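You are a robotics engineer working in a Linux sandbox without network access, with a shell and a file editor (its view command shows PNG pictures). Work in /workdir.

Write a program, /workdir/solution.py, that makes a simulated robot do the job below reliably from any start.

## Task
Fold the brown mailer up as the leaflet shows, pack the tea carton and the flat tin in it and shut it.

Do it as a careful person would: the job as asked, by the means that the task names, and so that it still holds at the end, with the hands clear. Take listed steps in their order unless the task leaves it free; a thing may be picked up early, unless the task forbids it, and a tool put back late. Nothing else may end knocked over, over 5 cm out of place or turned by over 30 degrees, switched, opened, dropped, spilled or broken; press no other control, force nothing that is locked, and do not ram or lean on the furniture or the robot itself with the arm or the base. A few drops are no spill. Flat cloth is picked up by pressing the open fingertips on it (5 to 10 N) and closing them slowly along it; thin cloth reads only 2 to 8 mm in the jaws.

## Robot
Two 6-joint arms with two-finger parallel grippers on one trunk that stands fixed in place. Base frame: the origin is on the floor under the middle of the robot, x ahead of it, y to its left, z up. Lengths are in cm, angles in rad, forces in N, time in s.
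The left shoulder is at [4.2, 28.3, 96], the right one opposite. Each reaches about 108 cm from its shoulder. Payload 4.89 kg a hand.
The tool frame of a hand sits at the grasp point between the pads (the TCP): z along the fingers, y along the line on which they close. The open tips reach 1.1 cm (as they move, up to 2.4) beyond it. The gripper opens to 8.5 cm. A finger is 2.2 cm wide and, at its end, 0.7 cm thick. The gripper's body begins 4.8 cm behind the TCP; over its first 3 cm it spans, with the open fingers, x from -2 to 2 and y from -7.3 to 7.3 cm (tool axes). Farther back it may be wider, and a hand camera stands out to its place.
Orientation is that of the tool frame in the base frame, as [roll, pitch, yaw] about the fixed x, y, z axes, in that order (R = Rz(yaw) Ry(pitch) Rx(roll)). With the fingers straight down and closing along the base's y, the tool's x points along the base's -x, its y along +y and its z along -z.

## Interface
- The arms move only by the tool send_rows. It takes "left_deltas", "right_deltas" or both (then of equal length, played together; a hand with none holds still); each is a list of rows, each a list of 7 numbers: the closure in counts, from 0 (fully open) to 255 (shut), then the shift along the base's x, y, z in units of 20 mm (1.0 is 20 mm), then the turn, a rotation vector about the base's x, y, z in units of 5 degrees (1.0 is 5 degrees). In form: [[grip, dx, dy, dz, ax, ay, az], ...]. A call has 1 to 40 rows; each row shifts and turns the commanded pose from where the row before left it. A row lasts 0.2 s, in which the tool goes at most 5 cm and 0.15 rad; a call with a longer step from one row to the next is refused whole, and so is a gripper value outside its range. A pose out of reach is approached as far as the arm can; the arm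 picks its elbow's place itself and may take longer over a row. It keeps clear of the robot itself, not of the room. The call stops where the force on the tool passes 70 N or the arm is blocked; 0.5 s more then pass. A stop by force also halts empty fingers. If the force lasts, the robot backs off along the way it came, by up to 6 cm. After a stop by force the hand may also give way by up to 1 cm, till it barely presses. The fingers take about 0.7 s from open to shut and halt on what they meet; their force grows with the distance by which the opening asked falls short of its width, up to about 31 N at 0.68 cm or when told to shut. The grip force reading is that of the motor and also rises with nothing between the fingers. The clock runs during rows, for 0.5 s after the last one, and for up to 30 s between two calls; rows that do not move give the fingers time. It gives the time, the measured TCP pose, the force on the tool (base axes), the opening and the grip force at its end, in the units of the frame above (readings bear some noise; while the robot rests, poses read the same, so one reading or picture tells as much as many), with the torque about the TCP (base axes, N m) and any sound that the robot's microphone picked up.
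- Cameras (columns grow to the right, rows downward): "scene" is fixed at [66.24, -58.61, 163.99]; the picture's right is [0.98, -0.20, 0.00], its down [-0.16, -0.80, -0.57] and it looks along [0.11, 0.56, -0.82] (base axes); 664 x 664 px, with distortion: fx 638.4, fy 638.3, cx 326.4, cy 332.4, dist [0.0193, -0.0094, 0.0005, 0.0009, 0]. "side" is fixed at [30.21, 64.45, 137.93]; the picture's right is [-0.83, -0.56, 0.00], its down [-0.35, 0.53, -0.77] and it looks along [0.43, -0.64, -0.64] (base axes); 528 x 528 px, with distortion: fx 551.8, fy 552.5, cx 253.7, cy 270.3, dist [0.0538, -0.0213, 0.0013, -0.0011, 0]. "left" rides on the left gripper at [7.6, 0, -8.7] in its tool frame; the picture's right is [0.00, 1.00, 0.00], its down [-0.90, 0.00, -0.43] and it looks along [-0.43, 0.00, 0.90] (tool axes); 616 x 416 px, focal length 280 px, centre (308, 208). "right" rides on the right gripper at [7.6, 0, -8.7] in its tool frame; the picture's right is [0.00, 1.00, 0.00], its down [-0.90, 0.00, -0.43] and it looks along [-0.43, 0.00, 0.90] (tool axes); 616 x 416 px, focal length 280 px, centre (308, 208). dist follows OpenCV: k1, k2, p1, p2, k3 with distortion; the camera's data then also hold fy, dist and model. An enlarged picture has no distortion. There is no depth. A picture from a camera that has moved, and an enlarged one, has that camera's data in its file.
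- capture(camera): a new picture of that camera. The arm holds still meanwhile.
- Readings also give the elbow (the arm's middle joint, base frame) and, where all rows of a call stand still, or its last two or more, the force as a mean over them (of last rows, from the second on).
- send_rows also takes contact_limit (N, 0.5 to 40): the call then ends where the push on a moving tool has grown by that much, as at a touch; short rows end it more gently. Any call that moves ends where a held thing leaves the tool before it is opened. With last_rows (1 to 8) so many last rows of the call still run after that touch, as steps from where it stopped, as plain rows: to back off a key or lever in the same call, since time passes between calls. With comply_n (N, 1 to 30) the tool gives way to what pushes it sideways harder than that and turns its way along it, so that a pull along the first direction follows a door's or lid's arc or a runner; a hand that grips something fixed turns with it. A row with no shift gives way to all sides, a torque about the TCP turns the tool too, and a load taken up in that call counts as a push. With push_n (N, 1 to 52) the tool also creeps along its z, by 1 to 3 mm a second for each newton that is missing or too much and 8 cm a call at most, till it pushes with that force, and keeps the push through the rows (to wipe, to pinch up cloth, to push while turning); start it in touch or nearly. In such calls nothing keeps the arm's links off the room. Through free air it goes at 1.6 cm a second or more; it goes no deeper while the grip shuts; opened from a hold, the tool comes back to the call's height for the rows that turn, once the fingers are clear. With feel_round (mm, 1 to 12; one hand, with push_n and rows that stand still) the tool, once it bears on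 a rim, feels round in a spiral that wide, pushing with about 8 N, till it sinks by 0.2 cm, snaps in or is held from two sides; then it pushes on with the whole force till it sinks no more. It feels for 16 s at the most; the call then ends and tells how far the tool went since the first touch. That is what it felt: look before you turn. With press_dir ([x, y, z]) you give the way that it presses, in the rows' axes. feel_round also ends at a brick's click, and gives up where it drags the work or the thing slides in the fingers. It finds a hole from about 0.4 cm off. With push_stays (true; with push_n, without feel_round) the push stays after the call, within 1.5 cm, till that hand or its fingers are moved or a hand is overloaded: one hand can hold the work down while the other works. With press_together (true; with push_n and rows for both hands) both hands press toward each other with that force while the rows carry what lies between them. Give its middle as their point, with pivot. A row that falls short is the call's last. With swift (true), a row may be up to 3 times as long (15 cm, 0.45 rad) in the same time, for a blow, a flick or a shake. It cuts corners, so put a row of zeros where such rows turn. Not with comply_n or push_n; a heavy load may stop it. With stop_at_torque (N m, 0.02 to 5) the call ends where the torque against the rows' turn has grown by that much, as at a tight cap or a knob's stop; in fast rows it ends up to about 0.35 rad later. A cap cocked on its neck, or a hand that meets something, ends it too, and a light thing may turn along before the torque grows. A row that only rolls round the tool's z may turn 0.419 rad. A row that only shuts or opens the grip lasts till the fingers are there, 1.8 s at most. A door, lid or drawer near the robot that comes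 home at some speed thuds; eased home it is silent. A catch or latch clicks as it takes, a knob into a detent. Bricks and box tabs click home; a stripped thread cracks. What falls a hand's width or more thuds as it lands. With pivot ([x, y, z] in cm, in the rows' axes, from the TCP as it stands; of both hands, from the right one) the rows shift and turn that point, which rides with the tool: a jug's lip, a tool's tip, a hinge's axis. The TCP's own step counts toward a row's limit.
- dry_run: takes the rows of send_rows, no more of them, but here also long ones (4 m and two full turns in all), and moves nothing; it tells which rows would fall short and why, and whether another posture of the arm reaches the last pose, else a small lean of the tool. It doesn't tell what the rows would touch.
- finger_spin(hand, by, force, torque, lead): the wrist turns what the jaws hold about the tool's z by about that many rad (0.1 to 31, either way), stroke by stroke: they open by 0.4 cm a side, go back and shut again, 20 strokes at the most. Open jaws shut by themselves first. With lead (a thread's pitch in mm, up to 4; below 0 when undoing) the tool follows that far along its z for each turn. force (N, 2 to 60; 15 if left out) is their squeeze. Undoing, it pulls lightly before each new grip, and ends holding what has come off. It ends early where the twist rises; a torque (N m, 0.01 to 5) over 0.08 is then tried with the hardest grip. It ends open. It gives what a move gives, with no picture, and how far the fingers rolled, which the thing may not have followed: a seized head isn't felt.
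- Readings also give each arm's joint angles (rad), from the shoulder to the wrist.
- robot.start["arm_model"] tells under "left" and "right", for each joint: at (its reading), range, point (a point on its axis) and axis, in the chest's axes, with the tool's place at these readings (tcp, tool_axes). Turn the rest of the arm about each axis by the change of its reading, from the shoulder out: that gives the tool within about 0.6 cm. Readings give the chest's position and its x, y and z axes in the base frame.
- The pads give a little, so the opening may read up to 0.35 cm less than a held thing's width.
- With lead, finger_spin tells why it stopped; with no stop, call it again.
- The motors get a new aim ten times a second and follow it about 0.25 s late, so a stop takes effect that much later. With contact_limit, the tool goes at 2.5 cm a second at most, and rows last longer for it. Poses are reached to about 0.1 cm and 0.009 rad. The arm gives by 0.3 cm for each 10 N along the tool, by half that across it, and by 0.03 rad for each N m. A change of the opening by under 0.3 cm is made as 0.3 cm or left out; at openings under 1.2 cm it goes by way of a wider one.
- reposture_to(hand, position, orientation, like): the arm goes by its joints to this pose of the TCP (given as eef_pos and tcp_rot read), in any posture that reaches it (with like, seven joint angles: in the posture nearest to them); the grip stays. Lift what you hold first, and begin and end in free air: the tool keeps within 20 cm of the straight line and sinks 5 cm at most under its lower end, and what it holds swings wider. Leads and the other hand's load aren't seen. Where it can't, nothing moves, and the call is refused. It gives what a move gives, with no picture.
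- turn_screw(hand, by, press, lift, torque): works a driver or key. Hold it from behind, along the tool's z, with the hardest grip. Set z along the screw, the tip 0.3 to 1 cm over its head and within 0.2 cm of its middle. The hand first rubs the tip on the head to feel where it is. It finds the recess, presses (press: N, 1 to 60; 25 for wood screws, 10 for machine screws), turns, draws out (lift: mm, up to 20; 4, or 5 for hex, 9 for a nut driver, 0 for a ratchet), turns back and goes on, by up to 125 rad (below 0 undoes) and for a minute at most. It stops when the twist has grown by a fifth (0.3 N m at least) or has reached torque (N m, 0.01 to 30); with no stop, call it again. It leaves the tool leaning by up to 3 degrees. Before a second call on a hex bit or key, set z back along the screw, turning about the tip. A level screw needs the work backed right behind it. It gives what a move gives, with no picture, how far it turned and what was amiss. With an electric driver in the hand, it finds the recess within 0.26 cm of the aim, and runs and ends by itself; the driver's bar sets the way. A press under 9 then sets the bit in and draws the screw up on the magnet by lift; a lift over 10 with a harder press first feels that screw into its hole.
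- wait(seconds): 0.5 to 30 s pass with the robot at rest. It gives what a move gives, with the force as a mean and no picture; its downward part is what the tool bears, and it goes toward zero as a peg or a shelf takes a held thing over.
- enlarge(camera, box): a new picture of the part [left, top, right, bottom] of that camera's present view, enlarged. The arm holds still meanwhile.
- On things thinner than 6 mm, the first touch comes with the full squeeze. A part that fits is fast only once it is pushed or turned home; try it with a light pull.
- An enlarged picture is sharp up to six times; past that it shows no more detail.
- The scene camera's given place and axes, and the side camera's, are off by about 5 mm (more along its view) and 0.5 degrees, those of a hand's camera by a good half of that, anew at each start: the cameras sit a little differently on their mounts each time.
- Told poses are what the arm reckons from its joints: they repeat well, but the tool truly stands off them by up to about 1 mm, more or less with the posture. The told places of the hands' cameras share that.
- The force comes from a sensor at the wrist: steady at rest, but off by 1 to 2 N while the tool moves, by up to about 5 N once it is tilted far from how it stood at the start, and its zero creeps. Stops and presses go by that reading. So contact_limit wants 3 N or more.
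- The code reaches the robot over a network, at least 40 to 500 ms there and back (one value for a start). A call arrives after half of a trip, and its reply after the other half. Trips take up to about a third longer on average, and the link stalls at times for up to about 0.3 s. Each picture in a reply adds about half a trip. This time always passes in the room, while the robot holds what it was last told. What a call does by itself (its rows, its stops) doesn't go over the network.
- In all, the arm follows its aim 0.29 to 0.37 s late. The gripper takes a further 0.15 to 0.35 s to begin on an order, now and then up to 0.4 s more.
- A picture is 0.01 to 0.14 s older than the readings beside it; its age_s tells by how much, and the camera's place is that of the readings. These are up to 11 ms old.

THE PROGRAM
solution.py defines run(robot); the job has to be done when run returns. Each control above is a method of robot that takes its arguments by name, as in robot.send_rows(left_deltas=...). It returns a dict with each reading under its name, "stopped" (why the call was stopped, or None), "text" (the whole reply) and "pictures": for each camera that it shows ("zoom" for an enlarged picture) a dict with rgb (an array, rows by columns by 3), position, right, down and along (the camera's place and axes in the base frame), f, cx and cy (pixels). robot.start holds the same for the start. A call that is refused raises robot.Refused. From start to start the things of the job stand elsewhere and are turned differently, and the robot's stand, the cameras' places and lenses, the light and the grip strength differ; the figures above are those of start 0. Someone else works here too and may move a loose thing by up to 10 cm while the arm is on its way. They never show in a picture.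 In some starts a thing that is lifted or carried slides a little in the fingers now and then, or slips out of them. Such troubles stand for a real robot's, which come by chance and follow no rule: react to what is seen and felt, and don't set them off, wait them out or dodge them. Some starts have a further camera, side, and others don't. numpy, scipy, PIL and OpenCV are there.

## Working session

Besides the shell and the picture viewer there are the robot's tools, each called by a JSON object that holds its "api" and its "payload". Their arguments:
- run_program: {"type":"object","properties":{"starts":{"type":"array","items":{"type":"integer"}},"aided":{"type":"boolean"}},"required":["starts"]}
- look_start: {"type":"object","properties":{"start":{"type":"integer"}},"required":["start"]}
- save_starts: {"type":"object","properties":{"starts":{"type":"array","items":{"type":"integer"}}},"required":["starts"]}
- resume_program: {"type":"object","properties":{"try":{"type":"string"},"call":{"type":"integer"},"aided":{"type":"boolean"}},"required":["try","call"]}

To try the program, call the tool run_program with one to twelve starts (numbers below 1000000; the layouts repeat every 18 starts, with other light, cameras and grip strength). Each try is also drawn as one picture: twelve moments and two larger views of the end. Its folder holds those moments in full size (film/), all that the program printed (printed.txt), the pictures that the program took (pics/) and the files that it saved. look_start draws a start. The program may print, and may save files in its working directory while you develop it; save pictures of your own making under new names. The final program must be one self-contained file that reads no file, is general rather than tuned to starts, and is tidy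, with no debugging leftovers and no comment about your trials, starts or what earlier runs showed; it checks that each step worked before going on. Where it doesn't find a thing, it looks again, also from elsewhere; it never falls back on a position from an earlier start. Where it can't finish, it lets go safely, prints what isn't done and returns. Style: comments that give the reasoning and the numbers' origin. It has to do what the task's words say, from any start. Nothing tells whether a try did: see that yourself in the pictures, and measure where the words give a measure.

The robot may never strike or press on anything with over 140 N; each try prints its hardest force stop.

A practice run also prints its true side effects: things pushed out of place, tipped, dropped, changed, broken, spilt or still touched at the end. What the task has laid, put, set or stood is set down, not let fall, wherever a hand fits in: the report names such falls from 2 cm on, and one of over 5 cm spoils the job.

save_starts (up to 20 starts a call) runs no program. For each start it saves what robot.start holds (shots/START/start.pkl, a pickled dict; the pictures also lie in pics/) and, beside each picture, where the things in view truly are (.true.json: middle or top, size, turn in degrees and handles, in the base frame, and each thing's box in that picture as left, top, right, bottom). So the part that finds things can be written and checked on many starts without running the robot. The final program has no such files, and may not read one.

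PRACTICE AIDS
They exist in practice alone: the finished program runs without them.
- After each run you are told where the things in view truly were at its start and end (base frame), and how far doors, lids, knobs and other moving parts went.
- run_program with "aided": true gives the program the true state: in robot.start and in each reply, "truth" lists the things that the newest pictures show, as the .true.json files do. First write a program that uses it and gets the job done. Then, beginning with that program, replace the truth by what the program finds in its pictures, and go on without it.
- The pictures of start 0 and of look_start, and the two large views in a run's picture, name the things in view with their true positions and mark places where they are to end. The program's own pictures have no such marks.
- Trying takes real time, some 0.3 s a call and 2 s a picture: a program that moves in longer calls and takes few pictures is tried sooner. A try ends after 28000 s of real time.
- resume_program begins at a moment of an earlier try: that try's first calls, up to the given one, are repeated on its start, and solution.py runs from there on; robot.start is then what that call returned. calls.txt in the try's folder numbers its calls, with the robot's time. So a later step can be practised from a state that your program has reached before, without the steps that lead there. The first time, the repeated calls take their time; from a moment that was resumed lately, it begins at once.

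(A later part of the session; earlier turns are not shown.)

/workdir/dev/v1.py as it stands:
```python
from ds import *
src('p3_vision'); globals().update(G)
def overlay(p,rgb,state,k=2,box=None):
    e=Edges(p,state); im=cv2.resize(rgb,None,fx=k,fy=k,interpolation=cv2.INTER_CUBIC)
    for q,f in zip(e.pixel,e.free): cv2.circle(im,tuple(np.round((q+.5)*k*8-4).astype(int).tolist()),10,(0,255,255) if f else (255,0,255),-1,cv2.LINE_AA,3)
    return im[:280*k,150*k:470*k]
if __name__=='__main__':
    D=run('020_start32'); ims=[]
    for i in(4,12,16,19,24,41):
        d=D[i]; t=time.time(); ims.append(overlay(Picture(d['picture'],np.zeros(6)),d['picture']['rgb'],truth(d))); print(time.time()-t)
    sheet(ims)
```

```bash
cd /workdir/src; cat p3_vision.py; cat shim_truth.py shim_run.py
```

```text
# ----------------------------------------------------------------------------------------- vision

# Card and table are about equally bright, but the card is redder: log(red / green) is 0.05 higher
# on its inner face and 0.1 on its outer one, in light and in shade.
REDDER = 0.05
HALO = 0.45               # the dark cut edge makes the card look wider by so many pixels
PLACE = ('x', 'y', 'yaw')


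def edge_spots():
    """Spots along all edges of the flat blank: their panel's number, place and outward direction."""
    spots = []
    for number, panel in enumerate(PANELS.values()):
        for a, b in zip(panel.outline, np.roll(panel.outline, -1, 0)):
            count = int(np.linalg.norm(b - a) / 0.7)
            spots += [(number, a + (b - a) * (i + 0.5) / count, np.cross(unit(b - a), Z)) for i in range(count)]
    return map(np.array, zip(*spots))


def slabs():
    """Each panel as planes (normal, offset) that bound it: inner face, outer face, cut edges."""
    planes = np.zeros((len(PANELS), 12, 4))
    planes[:, 0], planes[:, 1:] = (*Z, 2 * SKIN), (*-Z, 0)
    for row, panel in zip(planes, PANELS.values()):
        normals = np.cross(unit(np.roll(panel.outline, -1, 0) - panel.outline), Z)
        row[2:2 + len(normals)] = np.c_[normals, np.sum(normals * panel.outline, 1)]
    return planes


SPOT_PANEL, SPOT_PLACE, SPOT_OUT = edge_spots()
SLABS = slabs()


def folded(state):
    """Rotation and shift that take each panel from the flat blank to its place in the base frame."""
    placed = {None: (rot(Z, state['yaw']), np.array([state['x'], state['y'], state['z']]))}
    for name, panel in PANELS.items():
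        R, shift = placed[panel.parent]
        turn = rot(panel.axis, state[name])
        placed[name] = R @ turn, shift + R @ (panel.pivot - turn @ panel.pivot)
    return tuple(map(np.array, zip(*(placed[name] for name in PANELS))))


def spots_at(state, places, panels):
    R, shift = folded(state)
    return np.einsum('nij,nj->ni', R[panels], places) + shift[panels]


def first_hit(state, eye, rays, points=0):
    """The panel that each ray meets first (-1 for none), and a point's height over the face met."""
    R, shift = folded(state)
    normals = np.einsum('pij,pkj->pki', R, SLABS[..., :3])
    room = SLABS[..., 3] - np.einsum('pki,pi->pk', normals, eye - shift)
    rate = np.einsum('ni,pki->npk', rays, normals, optimize=True) + 1e-9
    depth = room / rate
    entry = np.where(rate < 0, depth, 0)
    near = entry.max(2)
    near[near >= np.where(rate > 0, depth, np.inf).min(2)] = np.inf
    panel, rows = near.argmin(1), np.arange(len(rays))
    face = entry[rows, panel].argmax(1)
    height = np.sum(normals[panel, face] * (points - eye), 1) - room[panel, face]
    return np.where(np.isfinite(near.min(1)), panel, -1), height


class Picture:
    """A camera's picture; mount holds the camera's true shift and turn from its told place."""

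    def __init__(self, data, mount):
        self.told = np.array(data['position']), np.array([data['right'], data['down'], data['along']])
        self.f, self.centre, self.mount = data['f'], np.array([data['cx'], data['cy']]) - 0.5, mount
        rgb = cv2.GaussianBlur(data['rgb'].astype(np.float32), (0, 0), 0.7)
        red, green, blue = np.log(rgb + 2).transpose(2, 0, 1)
        self.redness, self.brownness, self.light = red - green, red - blue, red
        # The grippers are black, and so is what lies beyond the picture's border.
        lit = cv2.GaussianBlur(rgb.max(2), (0, 0), 1.5) > 40
        self.usable = cv2.erode(lit.astype(np.float32), np.ones((5, 5)), borderValue=0)

    def camera(self):
        eye, axes = self.told
        return eye + self.mount[:3] @ axes, Rotation.from_rotvec(self.mount[3:], degrees=True).as_matrix() @ axes

    def project(self, points):
        eye, axes = self.camera()
        seen = (points - eye) @ axes.T
        return self.centre + self.f * seen[..., :2] / np.maximum(seen[..., 2:], 1)

    def rays(self, pixels):
        return unit(np.c_[(pixels - self.centre) / self.f, np.ones(len(pixels))] @ self.camera()[1])


def sample(image, pixels):
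    return map_coordinates(image, [pixels[..., 1], pixels[..., 0]], order=1)


class Edges:
    """The edges of some panels that a picture should show, and the steps in colour across them."""

    def __init__(self, picture, state, names=PANELS, whole=False):
        chosen = np.isin(SPOT_PANEL, [list(PANELS).index(name) for name in names])
        panel, place, out = SPOT_PANEL[chosen], SPOT_PLACE[chosen], SPOT_OUT[chosen]
        pixel, ahead, beyond, above = (picture.project(spots_at(state, place + 0.1 * d, panel))
                                       for d in (0, np.cross(Z, out), out, Z))
        along = unit(ahead - pixel)
        normal = along[:, ::-1] * (1, -1)
        normal *= np.sign(np.sum((beyond - pixel) * normal, 1))[:, None]
        # Of the two faces' edges it is the outermost one that makes the outline.
        place = place + SKIN * np.outer(np.sign(np.sum((above - pixel) * normal, 1)), Z)
        points = spots_at(state, place, panel)
        pixel, eye = picture.project(points), picture.camera()[0]
        keep = first_hit(state, eye, picture.rays(pixel - 0.7 * normal))[0] == panel
        free = np.ones(len(panel), bool)          # only table or room behind the edge
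        for distance in (0.7, 3):
            other, height = first_hit(state, eye, picture.rays(pixel + distance * normal), points)
            free &= other < 0
            keep &= (other < 0) | (height > 0.8)
        if not whole:
            keep &= sample(picture.usable, pixel) > 0.99
        if keep.any() and not whole:                            # the other arm is grey, white or blue
            brown = sample(picture.brownness, pixel - 2 * normal)
            keep &= brown > np.median(brown[keep]) - 0.25
        self.picture = picture
        self.panel, self.place, self.pixel, self.normal, self.along, self.free = (
            a[keep] for a in (panel, place, pixel, normal, along, free))

    def strength(self, reach):
        """Offsets across the edges in pixels, and how well each looks like the edge (1 is well)."""
        offsets = np.arange(-reach - 5, reach + 5.1, 0.5)
        grid = (self.pixel[:, None, None] + (offsets + HALO)[:, None, None] * self.normal[:, None, None]
                + np.arange(-2, 3)[:, None] * self.along[:, None, None])
        red, light = (-9 * gaussian_filter1d(sample(image, grid).mean(2), 2.5, order=1)[:, 10:-10]
                      for image in (self.picture.redness, self.picture.light))
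        # Card in front of card differs mostly in brightness, either way round.
        return offsets[10:-10], np.where(self.free[:, None], red / REDDER, np.hypot(red / REDDER, light / 0.3))

    def found(self, reach):
        """Each edge's likeliest offset and its weight."""
        offsets, strength = self.strength(reach)
        peak = (strength[:, 1:-1] > strength[:, :-2]) & (strength[:, 1:-1] >= strength[:, 2:])
        best = 1 + np.argmax(peak * np.minimum(strength[:, 1:-1], 1.2) * np.exp(-0.5 * (offsets[1:-1] / reach) ** 2), 1)
        a, b, c = (strength[np.arange(len(best)), best + k] for k in (-1, 0, 1))
        good = (b > a) & (b >= c) & (b > 0.25)
        offset = offsets[best] + 0.25 * (a - c) / np.where(good, a - 2 * b + c, np.inf)
        return offset, good * np.minimum(b, 1) * np.where(self.free, 1, 0.3)

    def pairs(self, state, gap):
        """Points just inside and just outside the outline, as the camera sees it."""
        points = spots_at(state, self.place, self.panel)
        across = self.normal @ self.picture.camera()[1][:2]
        return np.array([points - gap * across, points + gap * across])[:, self.free]

    def shift(self, state):
        """How far the edges move across themselves in another state."""
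        return np.sum((self.picture.project(spots_at(state, self.place, self.panel)) - self.pixel) * self.normal, 1)


def fit(pictures, state, unknowns, reaches=(7, 4, 3)):
    """Fits the model's edges to the pictures' and returns the share of its outline that is found.

    unknowns lists (container, key, spread): what may change, and by about how much.
    """
    def values():
        return np.array([box[key] for box, key, _ in unknowns])

    start, spread = values(), np.array([s for _, _, s in unknowns])
    for reach in reaches:
        edges = [Edges(picture, state) for picture in pictures]
        offset, weight = map(np.concatenate, zip(*(e.found(reach) for e in edges)))
        columns = []
        for box, key, s in unknowns:
            box[key] += 0.01 * s
            columns.append(np.concatenate([e.shift(state) for e in edges]) / 0.01)
            box[key] -= 0.01 * s
        J, step = np.array(columns).T, np.zeros(len(unknowns))
        for scale in np.geomspace(reach, 0.8, 8):
            # Neighbouring spots share their errors, so each counts as a fifth of a reading to a pixel.
            w = 0.2 * weight / (1 + ((offset - J @ step) / scale) ** 2) ** 2
            step = np.linalg.solve(J.T * w @ J + np.eye(len(step)), J.T * w @ offset + (start - values()) / spread)
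        for (box, key, s), change in zip(unknowns, step):
            box[key] += change * s
    free = np.concatenate([e.free for e in edges])
    return np.sum(free & (weight > 0) & (np.abs(offset - J @ step) < 1.5)) / max(free.sum(), 60)


def support(pictures, state, names=PANELS):
    """Grows with each edge of these panels that the pictures show, and falls with each they lack."""
    total = 0
    for picture in pictures:
        edges = Edges(picture, state, names)
        strength = np.clip(edges.strength(1)[1].max(1, initial=0), 0, 1)
        total += np.sum(np.where(edges.free, strength - 0.4, 0.5 * (strength - 0.5)))
    return total


def carried_by(name):
    """A panel and all that hang on it."""
    return [name] + [n for child, panel in PANELS.items() if panel.parent == name for n in carried_by(child)]


def scan(pictures, state, name, low, high):
    """Sets a fold to the angle that the pictures bear out best; in doubt it stays where it is."""
    names, start = carried_by(name), state[name]
    tips = [spots_at({**state, name: a}, SPOT_PLACE, SPOT_PANEL) for a in (start, start + 1)]
    step = 0.4 / np.linalg.norm(tips[1] - tips[0], axis=1).max()
    angles = start + step * np.arange(np.floor((low - start) / step), np.ceil((high - start) / step) + 1)
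    state[name] = max(angles, key=lambda a: support(pictures, {**state, name: a}, names) - min(3, abs(a - start) / 4))


def search(pictures, state, reach, turn):
    """Tries all places within reach (cm) and turn (degrees) for a redder inside of the outline."""
    step = max(reach / 30, 0.4)
    line = np.arange(-reach, reach + 0.01, step)
    shifts = np.stack(np.meshgrid(line, line, [0]), -1).reshape(-1, 1, 3)
    origin = np.array([state['x'], state['y'], state['z']])
    turns = np.arange(-turn, turn + 0.01, 3 * step)
    score = np.zeros((len(turns), len(shifts)))
    for picture in pictures:
        edges = Edges(picture, state, whole=True)
        pairs = edges.pairs(state, step + 0.3)[:, ::3] - origin
        red = cv2.GaussianBlur(picture.redness, (0, 0), 1.5)
        red = np.pad(np.where(picture.usable > 0, red, np.nan), 1, constant_values=np.nan)
        for row, angle in zip(score, turns):
            pixels = picture.project(pairs[:, None] @ rot(Z, angle).T + origin + shifts)
            column, line = np.clip(pixels + 1.5, 0, np.array(red.shape[::-1]) - 1).astype(int).transpose(3, 0, 1, 2)
            inside, outside = red[line, column]
            row += np.nansum(np.clip((inside - outside) / REDDER, -1, 1), 1)
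    i, j = np.unravel_index(score.argmax(), score.shape)
    state.update(x=origin[0] + shifts[j, 0, 0], y=origin[1] + shifts[j, 0, 1], yaw=state['yaw'] + turns[i])
# ---- development shim: truth instead of vision, recording
import pickle
TN={'floor':None,'flap':'tuck flap','left wing':'left lid wing','right wing':'right lid wing'}
class Dev:
    truth={}; now={}; n=0; sim=False; noise=0; rng=np.random.default_rng(0); extra=True; tray=0
    @classmethod
    def log(c,*a):
        if c.sim: print(*a)
        else:
            with open('log.txt','a') as f: print(*a,file=f)
    @classmethod
    def note(c,r):
        if r.get('truth'): c.now={t['name'].replace('brown mailer ',''):t for t in r['truth']}; c.truth.update(c.now)
        if r.get('heard'): c.log('   HEARD',r['heard'])
        if r.get('stopped'): c.log('   STOP',r['stopped'])
    @classmethod
    def pose(c):
        T=c.truth; m=T['brown mailer']; a=m['yaw']+90
        if 'left outer wall' in c.now and 'right outer wall' in c.now:
            d=np.array(T['left outer wall']['pivot'])-T['right outer wall']['pivot']; a2=np.degrees(np.arctan2(-d[0],d[1])); a=(a+2*a2)/3 if abs(a-a2)<2 else a2
        return dict(x=m['centre'][0],y=m['centre'][1],z=74.,yaw=a)
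    @classmethod
    def angles(c,T=None):
        T=T or c.truth; return {n:T[TN.get(n,n)]['now'] for n in PANELS if TN.get(n,n) in T}
_note=Arms.note
def note(self,r): Dev.note(r); _note(self,r)
Arms.note=note
def mark(s,tag):
    f=lambda a:'('+' '.join('%.1f'%x for x in a)+')'; o,A=s.frame(); m=s.arms.measured(s.worker); tip=(m.p+m.R[:,2]*tip_reach(m.w)-o)@A
    t=f"{s.arms.reading['clock']:.0f} {tag}: tip{f(tip)} w{m.w:.2f} F{f(s.force())} H{np.linalg.norm(s.arms.force(s.holder)):.0f}"
    if Dev.truth:
        p=Dev.pose(); d=(np.array([p['x'],p['y'],o[2]])-o)@A; t+=f" box{f([d[0],d[1],p['yaw']-s.state['yaw'],Dev.truth['brown mailer']['tilt']])} "
        sh=lambda n:''.join(w[0] for w in n.split()).upper()
        t+=' '.join(f'{sh(n)}={a:.0f}' for n,a in Dev.angles(Dev.now).items() if abs(a)>1.5 and abs(a-90)>1.5)
        if tag in('grip','lifted','high','over','low','out'):
            t+=' ff%.0f'%s.arms.reading[s.worker+'_finger_force']
            for n in('tea carton','flat tin'):
                if n in Dev.now:
                    g=Dev.now[n]; near=np.linalg.norm(g['centre']-m.p)<7
                    t+=' '+n[:3]+f([*((g['centre']-o)@A),(g['yaw']+45)%90-45,g['tilt']])+('in'+f((g['centre']-m.p)@m.R) if near else '')
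    Dev.log(t)
    if Dev.sim: s.arms.robot.shot(tag)
Job.mark=mark
class Eyes:
    def __init__(s,robot,arms):
        s.robot=robot; s.arms=arms; s.state=dict.fromkeys(PANELS,0.); s.state.update(z=74.); s.goods={}; Dev.sim=type(robot).__name__=='Sim'; Dev.note(robot.start)
    def take(s,hand):
        if Dev.sim: return
        r=s.robot.capture(camera=hand); Dev.note(r); import traceback
        where=[f.name for f in traceback.extract_stack() if hasattr(Job,f.name) and f.name!='run']
        pickle.dump(dict(picture=r['pictures'][hand],hand=hand,pose=tuple(s.arms.measured(hand)),other=tuple(s.arms.measured('left' if hand=='right' else 'right')),truth=dict(Dev.truth),now=list(Dev.now),state=dict(s.state),where=where,keys=list(r)),open('look%02d.pkl'%Dev.n,'wb')); Dev.n+=1
    def set(s):
        p=Dev.pose()
        for k,m in(('x',1),('y',1),('yaw',4)): p[k]+=Dev.noise*m*Dev.rng.normal()
        s.state.update(p); s.state.update(Dev.angles())
    def search(s,p): s.set()
    def calibrate(s,p): s.set()
    def track(s,p,names):
        if not Dev.sim and Dev.extra and len(p)<2: return False
        s.set(); return True
    def find_goods(s,p):
        for g in(TEA,TIN):
            t=Dev.truth.get(g.name)
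            if t: s.goods[g]=(*t['centre'][:2],t['yaw'])
_look=Job.look
def look(s,e=None):
    global VIEWS
    VIEWS=(VIEWS[0],VIEWS[2],VIEWS[1]); _look(s,e); s.mark('LOOK')
Job.look=look
_n2=Arms.note; _seen={}
def note(self,r):
    _n2(self,r)
    for n in('tea carton','flat tin','brown mailer'):
        if n in Dev.now:
            c=np.array(Dev.now[n]['centre']); d=[np.linalg.norm(self.measured(h).p-c) for h in HAND.values()]
            if n in _seen and np.linalg.norm(c-_seen[n][0])>2 and n not in getattr(Dev,'busy',()) and min(d)>12 and _seen[n][2]>12: Dev.log('   MOVED',n,_seen[n],c,r['clock'],np.round(d))
            _seen[n]=(c,r['clock'],min(d))
Arms.note=note
def run(robot):
    import traceback
    j=Job(robot); Dev.x0=Dev.truth['brown mailer']['centre'][0] if 'brown mailer' in Dev.truth else 0
    try: j.run()
    except Exception: Dev.log(traceback.format_exc())
```

```bash
cd /workdir/dev; ls -t | head -50; cat go2.py; cat full.txt
```

```text
v4.py
out
v3.py
v1.py
v2.py
ds.py
full.txt
sim.py
go2.py
m3.py
st2.py
core.py
prof.py
m2.py
st.py
m1.py
kin.py
t5.py
t4.py
go.py
e9.py
lay.py
e8.py
e7.py
st1.py
e6.py
t3.py
t2.py
arms.py
t1.py
e5.py
e4.py
lib0.py
e3.py
e2.py
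e1.py
util.py
"""python go2.py 'code' [from=state] [to=state] [n=11] [view=az,el,rad;...] key=value...   (replica, src/ parts)"""
import sys,os; from sim import *
import sim
a=dict(x.split('=',1) for x in sys.argv[2:]); G={}
for f in ['p1_arms','p2_model','p4_job','shim_truth']: exec(compile(open(f'../src/{f}.py').read(),f,'exec'),G)
views=[eval(v) for v in a.pop('view','-40,25,18').split(';')]; fr=a.pop('from',None); to=a.pop('to',None); out=a.pop('out','a'); cols=int(a.pop('cols',5)); con=a.pop('con',None); px=int(a.pop('px',330)); every=float(a.pop('every',0)); G['Dev'].noise=float(a.pop('noise',0)); G['Dev'].rng=np.random.default_rng(int(a.pop('seed',0)))
a.setdefault('card','.8'); s=Sim(**{k:eval(v) for k,v in a.items()}); ims=[]; extra=None
if fr: b,extra=pickle.load(open(f'out/{fr}.s2','rb')); s.load(b)
pr=lambda c:c and print('     ',str(c).replace("'",''))
def shot(tag):
    if con: pr({k:v for k,v in s.contacts(.3).items() if not k.startswith('world')})
    if not every: ims.extend(s.draw(*v,n=px,label=tag) for v in views)
last=[s.d.time]; free=[False]; hit=set()
def watch(s):
    if free[0]:
        for k in s.contacts(.05):
            w=j.worker
            if any(x.startswith(w) and '_' not in x for x in k.split('-')) and k not in hit: hit.add(k); print('   !! touch while looking',k)
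    if every and s.d.time-last[0]>every: last[0]=s.d.time; ims.extend(s.draw(*v,n=px,label='%.1f'%s.d.time) for v in views)
s.watch=watch; s.shot=shot; j=G['j']=G['Job'](s); G['sim']=s; j.eyes.set(); j.eyes.find_goods(0)
_look=G['Job'].look
def look(j,e=None): free[0]=True; hit.clear(); _look(j,e); free[0]=False
G['Job'].look=look
P=G['Pose']
if extra: j.side=extra['side']; j.arms.aim={h:P(*p) for h,p in extra['aim'].items()}; j.holds={h:(G[w],[P(*p) for p in o]) for h,(w,o) in extra['holds'].items()}
def save(to): pickle.dump((s.save(),dict(side=j.side,aim={h:tuple(p) for h,p in j.arms.aim.items()},holds={h:(w.__name__,[tuple(p) for p in o]) for h,(w,o) in j.holds.items()})),open(f'out/{to}.s2','wb'))
G['save']=save; t=time.time()
try: exec(sys.argv[1],G)
finally:
    if ims: sheet(ims,f'out/{out}.png',cols)
print('real %.0f s, sim %.0f s, max force %.0f'%(time.time()-t,s.d.time,s.maxf))
if to: save(to)
j.survey(); first=j.side=1 if j.state['yaw']<0 else -1; j.park(j.holder); j.look(); save('s0'); j.crease_walls(); save('s1'); j.fold_front_wall(); j.side=-first; j.fold_back_wall(); save('s2'); j.fold_ears(False); j.side=first; j.fold_ears(True); save('s3'); j.crease_side(); save('s4'); j.roll_side(); j.side=-first; j.crease_side(); j.roll_side(); save('s5')
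j.side=1; j.pack_tea(); save('s6'); j.side=-1; j.pack_tin(); save('s7'); j.fold_wing(); j.side=1; j.fold_wing(); save('s8'); j.crease_flap(); save('s9'); j.shut(); j.park('left','right')
```

```bash
cd /workdir/dev; cat ds.py; cat v2.py; cat v3.py; cat arms.py
```

```text
"""dataset helpers"""
import pickle,glob,sys,time,numpy as np,cv2
np.set_printoptions(precision=2,suppress=True,linewidth=200)
G={}
def src(*parts):
    for f in parts: exec(compile(open(f'/workdir/src/{f}.py').read(),f,'exec'),G)
src('p1_arms','p2_model')
TN={'floor':None,'flap':'tuck flap','left wing':'left lid wing','right wing':'right lid wing'}
def truth(d):
    T=d['truth']; m=T['brown mailer']; a=m['yaw']+90
    if 'left outer wall' in d['now'] and 'right outer wall' in d['now']:
        v=np.array(T['left outer wall']['pivot'])-T['right outer wall']['pivot']; a2=np.degrees(np.arctan2(-v[0],v[1])); a=(a+2*a2)/3 if abs(a-a2)<2 else a2
    s=dict.fromkeys(G['PANELS'],0.); s.update(x=m['centre'][0],y=m['centre'][1],z=74.,yaw=a)
    s.update({n:T[TN.get(n,n)]['now'] for n in G['PANELS'] if TN.get(n,n) in T}); return s
def run(name): return [pickle.load(open(f,'rb')) for f in sorted(glob.glob(f'/workdir/runs/{name}/look*.pkl'))]
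def sheet(ims,cols=3,out='a'):
    ims=list(ims)
    while len(ims)%cols: ims.append(ims[0]*0)
    cv2.imwrite(f'/workdir/dev/out/{out}.png',np.vstack([np.hstack(ims[i:i+cols]) for i in range(0,len(ims),cols)])[...,::-1])
def label(im,t):
    im=np.ascontiguousarray(im).copy(); cv2.putText(im,t,(4,14),0,.45,(0,0,0),3); cv2.putText(im,t,(4,14),0,.45,(255,255,0),1); return im
from v1 import *
def calib(D,verbose=True):
    M={'left':np.zeros(6),'right':np.zeros(6)}; T=truth(D[0]); s=dict(T)
    P=[Picture(d['picture'],M[d['hand']]) for d in D[:6]]
    un=[(s,'x',1),(s,'y',1),(s,'yaw',2),(s,'z',.03)]+[(m,i,.3) for m in M.values() for i in range(6)]
    t=time.time(); q=fit(P,s,un,(7,4,3,3))
    if verbose: print('q%.2f'%q,np.array([s[k]-T[k] for k in('x','y','z','yaw')]),M['left'],M['right'],'%.1fs'%(time.time()-t))
    return M,s,P
if __name__=='__main__':
    R={}
    for r in (0,8,20,27,31,32):
        D=run(f'020_start{r}'); M,s,P=calib(D)
        for p in P:
            e=Edges(p,s); o,w=e.found(4); pts=spots_at(s,e.place,e.panel)
            # offset in cm along the outward direction
            for k in np.nonzero(w>.3)[0]:
                j=np.argmin(np.linalg.norm(SPOT_PLACE[:,:2]-e.place[k,:2],axis=1)+9*(SPOT_PANEL!=e.panel[k]))
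                q=p.project(spots_at(s,np.array([e.place[k],e.place[k]+.1*SPOT_OUT[j]]),np.array([e.panel[k]]*2))); sc=(q[1]-q[0])@e.normal[k]*10
                R.setdefault((round(SPOT_PLACE[j,0],1),round(abs(SPOT_PLACE[j,1]),1)),[]).append(o[k]/sc)
        b=[np.median((lambda L:L[...,0]-L[...,2])(np.log(d['picture']['rgb']+2.))[tuple(np.round(p.project(np.array([s['x'],s['y'],74.]))[::-1]).astype(int).clip(0,400))]) for p,d in zip(P[2:4],D[2:4])]; print('   R/B',np.round(b,2))
    im=np.full((520,900,3),255,np.uint8); px=lambda u,v:(int(280+u*21),int(500-v*21))
    for pan in PANELS.values(): cv2.polylines(im,[np.array([px(u,v) for u,v,_ in pan.outline])],True,(200,200,200))
    im=cv2.resize(im,None,fx=2,fy=2)
    for (u,v),x in R.items():
        if len(x)>5: m=np.median(x); cv2.putText(im,'%d'%round(m*100),tuple(np.array(px(u,v))*2-(8,-4)),0,.42,(255,0,0) if m>.06 else (0,0,255) if m<-.06 else (0,0,0),1)
    sheet([im],1)
from v2 import *
import sys
sh=lambda n:''.join(w[0] for w in n.split()).upper()
def expected(d,k):
    w=d['where'][0]; h=d['hand']
    if w=='crease_walls': return {'front wall':63,'back wall':45}
    if w=='fold_front_wall': return {'front wall':89,'left front ear':-16,'right front ear':-16}
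    if w=='fold_back_wall': return {'back wall':89,'front wall':89,'left back ear':-16,'right back ear':-16}
    if w=='fold_ears': a=90 if k else 85; return {'back wall':a,'front wall':a,h+' front ear':85,h+' back ear':85}
    if w=='crease_side': return {h+' wall top':25,h+' inner wall':10}
    if w=='roll_side': return {h+' '+n:90 for n in('outer wall','wall top','inner wall','front ear','back ear')}
    if w=='fold_wing': return {h+' wing':96}
    if w=='crease_flap': return {'flap':38,'lid':0}
    if w=='shut': return {'lid':91,'flap':89}
    return {}
def track(P,s,exp):
    before=dict(s); s.update(exp)
    loose=[n for n in('front wall','back wall','lid') if s[n] or n=='lid' and s['back wall']]
    un=lambda a:[(s,'x',.5),(s,'y',.5),(s,'yaw',1.5)]+[(s,n,a if n in exp else 2) for n in dict.fromkeys([*exp,*loose])]
    q=fit(P,s,un(5),(7,4))
    if q<.55:
        t=dict(s); search(P,s,12,24); q2=fit(P,s,un(5),(7,4)); print('      search',round(q,2),round(q2,2))
        if support(P,s)<support(P,t): s.update(t)
    for n in PANELS:
        if n in exp: scan(P,s,n,min(before[n],exp[n])-15,max(before[n],exp[n])+20)
    return fit(P,s,un(5),(4,3))
if __name__=='__main__':
  for r in sys.argv[1:]:
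    D=run(f'020_start{r}'); M,s,P=calib(D); seen={}; i=6; ims=[]
    while i<len(D):
        d=D[i]
        if d['where'][-1]!='look': i+=1; continue
        P=[Picture(x['picture'],M[x['hand']]) for x in D[i:i+2]]; T=truth(D[i+1]); w=d['where'][0]; k=seen.get(w,0); seen[w]=k+1
        if w=='crease_walls': s.update({k:d['state'][k] for k in PLACE})
        t=time.time(); q=track(P,s,expected(d,k)); t=time.time()-t
        e=np.array([s[k]-T[k] for k in PLACE])
        print(i,w[:12].ljust(12),'q%.2f %.1fs'%(q,t),e,' '.join(f'{sh(n)}={s[n]:.0f}({T[n]:.0f})' for n in PANELS if abs(s[n]-T[n])>2.5 and 'tab' not in n))
        for n in PANELS:
            if abs(s[n]-T[n])>15: s[n]=T[n]
        if abs(e[:2]).max()>.5: s.update({k:T[k] for k in PLACE})
        i+=2
"""UR5e kinematics from arm_model, with rough capsules."""
import numpy as np
from scipy.spatial.transform import Rotation as Rot
H=('left','right'); J=[0,1,3,4,5,6]
def rodr(a,t):
    K=np.array([[0,-a[2],a[1]],[a[2],0,-a[0]],[-a[1],a[0],0]]); return np.eye(3)+np.sin(t)*K+(1-np.cos(t))*K@K
def segdist(A,B):
    t=np.linspace(0,1,9)[:,None]; P=A[0]+t*(A[1]-A[0]); d=B[1]-B[0]; k=np.clip((P-B[0])@d/(d@d+1e-9),0,1)[:,None]
    return np.linalg.norm(P-B[0]-k*d,axis=1).min()-A[2]-B[2]
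class Arms:
    def __init__(s,st):
        s.M={}; s.q={}; s.least={}
        for h in H:
            m=st['arm_model'][h]; ax=np.array(m['axis'])[J]; ax/=np.linalg.norm(ax,axis=1)[:,None]
            s.M[h]=dict(at=np.array(m['at'])[J],rng=np.array(m['range'])[J],pt=np.array(m['point'])[J]+[0,0,96],ax=ax,tcp=np.array(m['tcp'])+[0,0,96],R=Rot.from_matrix(np.array(m['tool_axes']).T).as_matrix()); s.q[h]=s.M[h]['at'].copy()
    def q7(s,h): return np.insert(s.q[h],2,0).round(3)
    def fk(s,h,q):
        m=s.M[h]; R=np.eye(3); t=np.zeros(3); P=[];A=[]
        for i in range(6):
            p=R@m['pt'][i]+t; a=R@m['ax'][i]; P.append(p); A.append(a); Q=rodr(a,q[i]-m['at'][i]); R=Q@R; t=Q@(t-p)+p
        return R@m['tcp']+t,R@m['R'],np.array(P),np.array(A)
    def ik(s,h,p,R,q):
        for i in range(30):
            c,Rc,P,A=s.fk(h,q); e=np.r_[(p-c)/30,Rot.from_matrix(R@Rc.T).as_rotvec()]
            if np.abs(e).max()<3e-4: return q,True
            Jm=np.r_[np.cross(A,c-P).T/30,A.T]; d=np.linalg.solve(Jm.T@Jm+1e-4*np.eye(6),Jm.T@e); q=q+d*min(1,.4/np.abs(d).max())
        return q,False
    def caps(s,h,q,w=8.5):
        c,R,P,A=s.fk(h,q); n=P[1]-P[0]; n/=np.linalg.norm(n); T=lambda *x:c+R@np.array(x); d=P[5]-P[4]; d/=np.linalg.norm(d)
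        k=P[4]-P[3]; k/=np.linalg.norm(k); y=5.8+w*.1
        return dict(upper=(P[1],P[2]+n*13.1,6),elbow=(P[2]-n*2,P[2]+n*15,6),fore=(P[2],P[3],4.5),w1=(P[3]-k*2,P[4],4.2),w2=(P[4]-d*2.5,P[5],4.2),w3=(P[5]-R[:,2]*2.5,T(0,0,-11.5),4.0),
            link=(T(0,-y+1.2,-6.5),T(0,y-1.2,-6.5),2.0),fa=(T(0,w/2+.5,1),T(0,y-1.2,-6),1.3),fb=(T(0,-w/2-.5,1),T(0,-y+1.2,-6),1.3),cam=(T(-3.5,0,-10.2),T(8,0,-10.2),2.2))
    def step(s,poses,w):
        out=[]; C={}
        for h in H:
            q,ok=s.ik(h,*poses[h],s.q[h]); r=s.M[h]['rng']
            if not ok: out.append((h+' reach',q.round(2)))
            for i in np.where((q<r[:,0]+.03)|(q>r[:,1]-.03))[0]: out.append((f'{h} limit {i}',q.round(2)))
            if abs(np.sin(q[4]))<.25: out.append((h+' singular',q.round(2)))
            s.q[h]=q; C[h]=c=s.caps(h,q,w[h])
            for k in('w1','w2','w3','cam','fore'):
                if min(c[k][0][2],c[k][1][2])-c[k][2]<74.5: out.append((f'{h} {k} table',))
            for a in('upper','fore','elbow'):
                for b in('w3','cam','link'):
                    if segdist(c[b],c[a])<1: out.append((f'{h} self {a} {b}',))
        for a,A in C['left'].items():
            for b,B in C['right'].items():
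                if np.linalg.norm(A[0]+A[1]-B[0]-B[1])<90:
                    d=min(segdist(A,B),segdist(B,A)) if np.linalg.norm(A[0]+A[1]-B[0]-B[1])<60 else segdist(A,B)
                    if d<1.5: out.append((f'near {a} {b}',round(d,1)))
        return out
```

```bash
cd /workdir/runs; ls | tail -12; cat 020_start32/log.txt | cut -c1-190 | head -120
```

```text
018_start12
019_start12
020_start0
020_start20
020_start27
020_start31
020_start32
020_start8
021_start11
021_start15
021_start4
021_start8
23 LOOK: tip(-8.4 8.9 27.8) w0.00 F(-0.7 1.0 1.0) H0 box(0.0 0.0 0.0 0.0) 
39 pry z=-0.15 k=0.47: tip(-9.1 3.0 0.4) w5.12 F(-7.5 1.3 1.7) H21 box(0.1 0.1 0.1 0.0) 
48 top: tip(-4.7 3.0 11.8) w5.12 F(-7.1 0.3 3.7) H20 box(1.4 0.0 0.1 38.0) BW=38 FW=8
50 set: tip(-10.1 3.0 5.3) w5.00 F(-0.1 0.0 0.6) H20 box(0.4 0.1 -0.1 15.0) BW=15 LOW=2 ROW=2
62 pinch: tip(5.2 2.9 15.1) w0.28 F(-1.1 -0.2 0.7) H20 box(5.5 0.1 0.2 87.0) BW=87 FW=3
79 down: tip(-5.4 3.0 4.0) w0.32 F(0.7 -0.1 2.1) H0 box(0.2 0.1 -0.0 0.0) BW=46
96 free: tip(-8.1 3.0 9.7) w3.00 F(-1.0 -0.2 0.5) H32 box(0.1 0.0 -0.2 0.0) BW=45 FW=63
101 LOOK: tip(-0.1 16.1 27.7) w0.00 F(0.4 1.0 1.1) H31 box(0.0 0.0 0.0 0.0) BW=45 FW=63
113 top 156: tip(-1.9 2.7 3.3) w0.00 F(-4.4 2.6 20.8) H30 box(0.2 0.0 -0.2 0.0) BW=45 FW=146 LFE=-19 RFE=-19
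126 set: tip(-8.7 2.8 14.5) w0.00 F(-0.2 -0.1 -0.4) H30 box(0.2 0.0 -0.2 0.0) BW=45 LFE=-16 RFE=-16
132 LOOK: tip(-8.6 8.7 27.8) w0.00 F(-0.8 0.1 0.5) H31 box(0.0 0.0 0.0 0.0) BW=45 LFE=-16 RFE=-16
145 hook: tip(24.7 4.0 13.3) w0.00 F(0.0 0.1 0.1) H30 box(0.0 0.0 0.2 0.0) BW=45 LFE=-16
160 top 160: tip(2.0 0.1 2.7) w0.00 F(2.8 1.1 22.3) H29 box(0.0 0.0 0.0 0.0) BW=149 LFE=-16 LBE=-27 RBE=-27
174 set: tip(12.8 20.1 19.2) w0.00 F(-0.2 -0.3 0.3) H30 box(0.0 0.0 0.2 0.0) BW=92 FW=80 LFE=-16 LBE=-26 RBE=-26
180 LOOK: tip(-0.2 16.2 27.7) w0.00 F(-0.4 0.5 0.1) H29 box(0.0 0.0 0.0 0.0) BW=92 FW=80 LFE=-16 LBE=-26 RBE=-26
190 ear: tip(2.7 6.1 1.2) w0.00 F(-1.0 2.1 0.8) H29 box(0.0 0.0 -0.2 0.0) FW=80 LFE=-16 LBE=-26 RFE=-16 RBE=149
199 set: tip(3.4 19.9 13.5) w0.00 F(-0.1 0.8 -0.1) H29 box(0.0 0.0 0.0 0.0) BW=88 FW=80 LFE=-16 LBE=-26 RBE=86
208 ear: tip(-2.7 6.3 1.6) w0.00 F(0.7 1.6 0.4) H29 box(0.0 0.0 -0.4 0.0) BW=88 FW=85 LFE=-16 LBE=-26 RFE=149 RBE=86
216 set: tip(-3.6 20.1 13.6) w0.00 F(0.0 0.3 -0.1) H29 box(0.0 0.0 0.0 0.0) BW=88 FW=84 LFE=-16 LBE=-26 RFE=86
222 LOOK: tip(-8.5 8.8 27.9) w0.00 F(0.2 -0.4 0.3) H29 box(0.0 0.0 0.0 0.0) BW=88 FW=84 LFE=-16 LBE=-26 RBE=86
240 ear: tip(2.8 6.0 1.1) w0.00 F(0.4 2.4 2.8) H29 box(0.0 0.0 -0.2 0.0) BW=86 FW=84 LFE=-16 LBE=150 RFE=86 RBE=86
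254 set: tip(8.5 17.6 13.5) w0.00 F(2.3 1.7 2.1) H29 box(0.0 0.0 0.0 0.0) BW=92 FW=84 LBE=86 RFE=86 RBE=86
262 ear: tip(-2.6 6.1 1.5) w0.00 F(1.8 1.7 2.3) H29 box(0.1 0.0 -0.2 0.0) BW=92 FW=88 LFE=152 LBE=86 RFE=86 RBE=86
277 set: tip(-8.4 17.6 13.1) w0.00 F(-0.3 0.2 0.9) H29 box(0.1 0.0 0.0 0.0) BW=92 LFE=87 RFE=86 RBE=86
282 LOOK: tip(-0.1 15.9 27.7) w0.00 F(0.3 0.6 1.2) H28 box(0.0 0.0 0.0 0.0) BW=92 LBE=86 RFE=86 RBE=86
299 pry z=-0.08 k=0.36: tip(0.1 23.1 -0.0) w0.00 F(-0.5 16.8 3.4) H21 box(0.0 -0.2 -1.0 0.0) BW=92 LFE=87 LBE=86 RFE=86 RBE=86
307 top: tip(0.1 18.4 5.2) w0.00 F(1.0 2.8 1.0) H21 box(0.0 -0.2 -1.0 0.0) BW=92 LFE=87 LBE=86 LWT=50 LIW=22 RFE=86 RBE=86
310 set: tip(0.1 23.3 3.8) w0.00 F(0.1 0.2 0.3) H21 box(0.0 -0.2 -1.0 0.0) BW=92 LFE=87 LBE=86 LWT=26 LIW=9 RFE=86 RBE=86
323 LOOK: tip(-8.5 8.6 27.9) w0.00 F(-0.7 0.2 0.9) H24 box(0.0 0.0 0.0 0.0) BW=92 LFE=87 LBE=86 RFE=86 RBE=86
328 under: tip(-0.4 21.1 1.6) w0.00 F(1.0 1.9 1.0) H25 box(0.0 0.0 0.0 0.0) BW=92 LFE=87 LBE=86 LWT=27 LIW=9 RFE=86 RBE=86
340 160: tip(-0.3 7.7 1.9) w2.84 F(0.3 4.8 6.3) H24 box(0.0 0.0 0.0 0.0) LWT=99 LIW=57 RFE=86 RBE=86
   STOP stopped in row 1 (left hand): the held thing left the tool; the commanded pose is now the measured one
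   HEARD click, click
   STOP stopped in row 2 (left hand): the held thing left the tool; the commanded pose is now the measured one
357 shut: tip(-0.5 8.7 1.9) w0.96 F(-0.3 -0.5 2.2) H2 box(-0.1 -0.1 0.8 0.0) LWT=81 LIW=99 RFE=86 RBE=86
364 free: tip(-0.0 8.7 9.5) w0.00 F(-0.4 -0.2 0.1) H3 box(-0.1 -0.1 0.8 0.0) LWT=81 LIW=98 RFE=86 RBE=86
369 seat: tip(-0.0 8.5 6.5) w0.00 F(-7.1 -0.6 21.3) H2 box(-0.1 -0.1 0.8 0.0) RFE=86 RBE=86
379 LOOK: tip(0.3 16.2 27.7) w0.00 F(0.4 0.8 1.3) H1 box(0.0 0.0 0.0 0.0) RFE=86 RBE=86
393 pry z=-0.05 k=0.36: tip(-0.0 23.2 -0.0) w0.00 F(-0.5 14.1 3.5) H21 box(0.0 -0.1 0.0 0.0) RFE=86 RBE=86
402 top: tip(-0.1 18.6 5.2) w0.00 F(-0.7 2.2 -0.2) H21 box(0.0 -0.1 0.0 0.0) RFE=86 RBE=86 RWT=50 RIW=21
405 set: tip(-0.0 23.5 3.8) w0.00 F(-0.1 0.2 0.2) H21 box(0.0 -0.1 0.0 0.0) RFE=86 RBE=86 RWT=25 RIW=9
419 LOOK: tip(-8.5 8.9 27.8) w0.00 F(-0.1 -0.1 0.3) H25 box(0.0 0.0 0.0 0.0) RFE=86 RBE=86
423 under: tip(-0.5 21.4 1.5) w0.00 F(-0.4 1.0 0.4) H24 box(0.0 0.0 0.0 0.0) RFE=86 RWT=25 RIW=9
   STOP stopped in row 20 (right hand): the held thing left the tool; the commanded pose is now the measured one
437 160: tip(-0.5 7.9 1.8) w2.64 F(1.2 0.2 2.6) H28 box(0.0 0.0 0.0 0.0) RWT=99 RIW=60
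450 shut: tip(-0.5 8.7 2.0) w0.92 F(-0.7 -0.2 -0.5) H5 box(0.0 -0.1 0.0 0.0) RWT=70 RIW=110
457 free: tip(-0.0 8.6 9.6) w0.00 F(-0.2 0.4 -0.2) H5 box(0.0 -0.1 0.0 0.0) RWT=78 RIW=101
   HEARD click, click
462 seat: tip(-0.1 8.5 6.5) w0.00 F(-7.1 -0.4 20.4) H4 box(0.0 -0.1 0.0 0.0) 
472 LOOK: tip(-0.1 16.1 27.8) w0.00 F(-0.4 0.7 -0.2) H1 box(0.0 0.0 0.0 0.0) RWT=88
   STOP stopped in row 5 (left hand): the force on the tool changed by as much as was asked; the commanded pose now lies on the row's line, as far along as the tool got
494 grip: tip(5.1 35.9 0.7) w5.44 F(-2.2 -1.0 3.5) H1 box(-0.2 0.0 0.0 0.0) RWT=88 ff0 tea(9.4 41.1 2.2 15.0 31.0) fla(9.2 -33.3 0.9 17.0 0.0)
496 lifted: tip(5.1 35.9 2.5) w5.04 F(-1.6 -0.7 0.3) H1 box(-0.1 0.0 0.0 0.0) RWT=88 ff0 tea(9.2 41.8 1.0 15.0 0.0) fla(9.2 -33.3 0.9 17.0 0.0)
498 high: tip(5.1 35.9 11.6) w5.04 F(-1.3 -0.8 0.1) H1 box(-0.2 0.0 0.0 0.0) RWT=88 ff0 tea(9.2 41.8 1.0 15.0 0.0) fla(9.2 -33.3 0.9 17.0 0.0)
503 over: tip(-1.6 3.6 11.9) w5.04 F(-0.1 0.2 0.4) H1 box(-0.2 0.0 0.0 0.0) RWT=88 ff0 tea(9.2 41.8 1.0 15.0 0.0) fla(9.2 -33.3 0.9 17.0 0.0)
508 low: tip(0.0 3.6 3.4) w5.04 F(-1.8 -0.2 1.0) H1 box(-0.1 0.0 0.0 0.0) BW=88 L=-5 RWT=88 ff0 tea(9.2 41.8 1.0 15.0 0.0) fla(9.2 -33.3 0.9 17.0 0.0)
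513 out: tip(-2.0 3.6 11.0) w5.76 F(-0.4 -0.1 -0.1) H1 box(-0.1 0.0 0.2 0.0) RWT=88 ff0 tea(9.2 41.8 1.0 15.0 0.0) fla(9.2 -33.3 0.9 17.0 0.0)
519 LOOK: tip(-8.4 8.8 27.7) w0.00 F(-1.0 0.1 0.9) H1 box(0.0 0.0 0.0 0.0) RWT=88
539 grip: tip(9.4 33.4 0.6) w5.00 F(-0.4 -0.3 0.4) H1 box(0.0 0.0 0.2 0.0) RWT=88 ff18 tea(9.3 -41.8 1.0 15.0 0.0) fla(9.3 33.3 1.0 17.0 0.0)in(-0.1 0.0 1.7)
540 lifted: tip(9.3 33.4 2.6) w5.00 F(-0.1 0.1 -1.1) H1 box(0.0 0.0 0.2 0.0) RWT=88 ff18 tea(9.3 -41.8 1.0 15.0 0.0) fla(9.3 33.3 3.0 17.0 0.0)in(-0.1 -0.0 1.7)
542 high: tip(9.3 33.4 11.6) w5.00 F(-0.2 -0.4 -0.5) H1 box(0.0 0.0 0.2 0.0) RWT=88 ff19 tea(9.3 -41.8 1.0 15.0 0.0) fla(9.3 33.3 11.9 17.0 0.0)in(-0.1 -0.0 1.8)
547 over: tip(-0.5 -0.2 12.0) w5.00 F(-0.4 -0.4 -0.7) H1 box(0.0 0.0 0.0 0.0) RWT=88 ff19 tea(9.3 -41.8 1.0 15.0 0.0) fla(-0.5 -0.2 11.8 0.0 1.0)in(-0.0 -0.0 2.3)
552 low: tip(0.5 -0.2 2.6) w5.00 F(-0.4 -0.4 -0.5) H1 box(0.0 0.0 0.2 0.0) RWT=88 ff19 tea(9.3 -41.8 1.0 15.0 0.0) fla(0.5 -0.2 2.4 0.0 1.0)in(-0.0 0.0 2.4)
556 out: tip(-4.5 7.8 18.3) w6.24 F(-0.4 -0.3 -0.1) H0 box(0.0 0.0 0.0 0.0) RWT=88 ff0 tea(9.3 -41.8 1.0 15.0 0.0) fla(0.5 -0.2 1.2 0.0 0.0)
562 LOOK: tip(0.1 16.2 27.7) w0.00 F(-0.6 0.2 0.1) H1 box(0.0 0.0 0.0 0.0) RWT=88
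579 wing: tip(5.0 5.5 11.2) w1.60 F(-1.5 1.9 0.8) H3 box(-0.1 -0.1 0.8 0.0) RW=156 RWT=88
586 set: tip(4.8 17.8 16.2) w5.60 F(-0.5 0.7 -0.1) H1 box(-0.2 -0.0 -0.2 0.0) 
591 LOOK: tip(-8.1 8.9 27.8) w0.00 F(-0.2 -0.3 0.5) H2 box(0.0 0.0 0.0 0.0) RWT=88
611 wing: tip(4.9 5.4 11.1) w1.44 F(1.7 4.4 3.4) H3 box(0.1 -0.1 0.0 0.0) LW=161 RW=101 RWT=88
618 set: tip(4.7 17.8 16.1) w5.64 F(1.4 1.6 2.4) H1 box(0.0 0.1 0.0 0.0) LW=93 RW=100 RWT=88
623 LOOK: tip(-0.1 16.1 27.6) w0.00 F(0.6 1.3 1.5) H0 box(0.0 0.0 0.0 0.0) RW=100 RWT=88
628 pinch: tip(5.5 3.0 20.1) w0.32 F(1.6 1.0 1.7) H1 box(-0.1 0.1 0.0 0.0) LW=93 RW=100 RWT=88
640 set: tip(0.3 6.1 23.6) w3.00 F(-0.5 0.5 2.0) H1 box(0.0 0.0 0.0 0.0) F=37 LW=93 RW=99 RWT=88
645 LOOK: tip(-8.6 8.8 27.8) w0.00 F(-1.0 0.4 0.5) H1 box(0.0 0.0 0.0 0.0) RW=99 RWT=88
664 162: tip(-1.9 -0.0 11.0) w3.76 F(-3.7 0.9 3.9) H2 box(0.4 0.1 0.0 0.0) L=49 F=109 LW=93 RWT=88
666 181: tip(-2.8 -0.0 8.3) w3.92 F(-5.0 1.0 5.1) H2 box(0.4 0.1 0.0 0.0) L=67 F=108 LW=93 RWT=88
673 96: tip(-4.2 -0.0 6.4) w6.00 F(1.1 1.0 9.9) H1 box(0.1 0.1 0.0 0.0) F=88 LW=93 RWT=88
682 LOOK: tip(-0.2 16.0 27.6) w0.00 F(0.7 1.1 1.1) H1 box(0.0 0.0 0.0 0.0) F=88 LW=93 RWT=88
```

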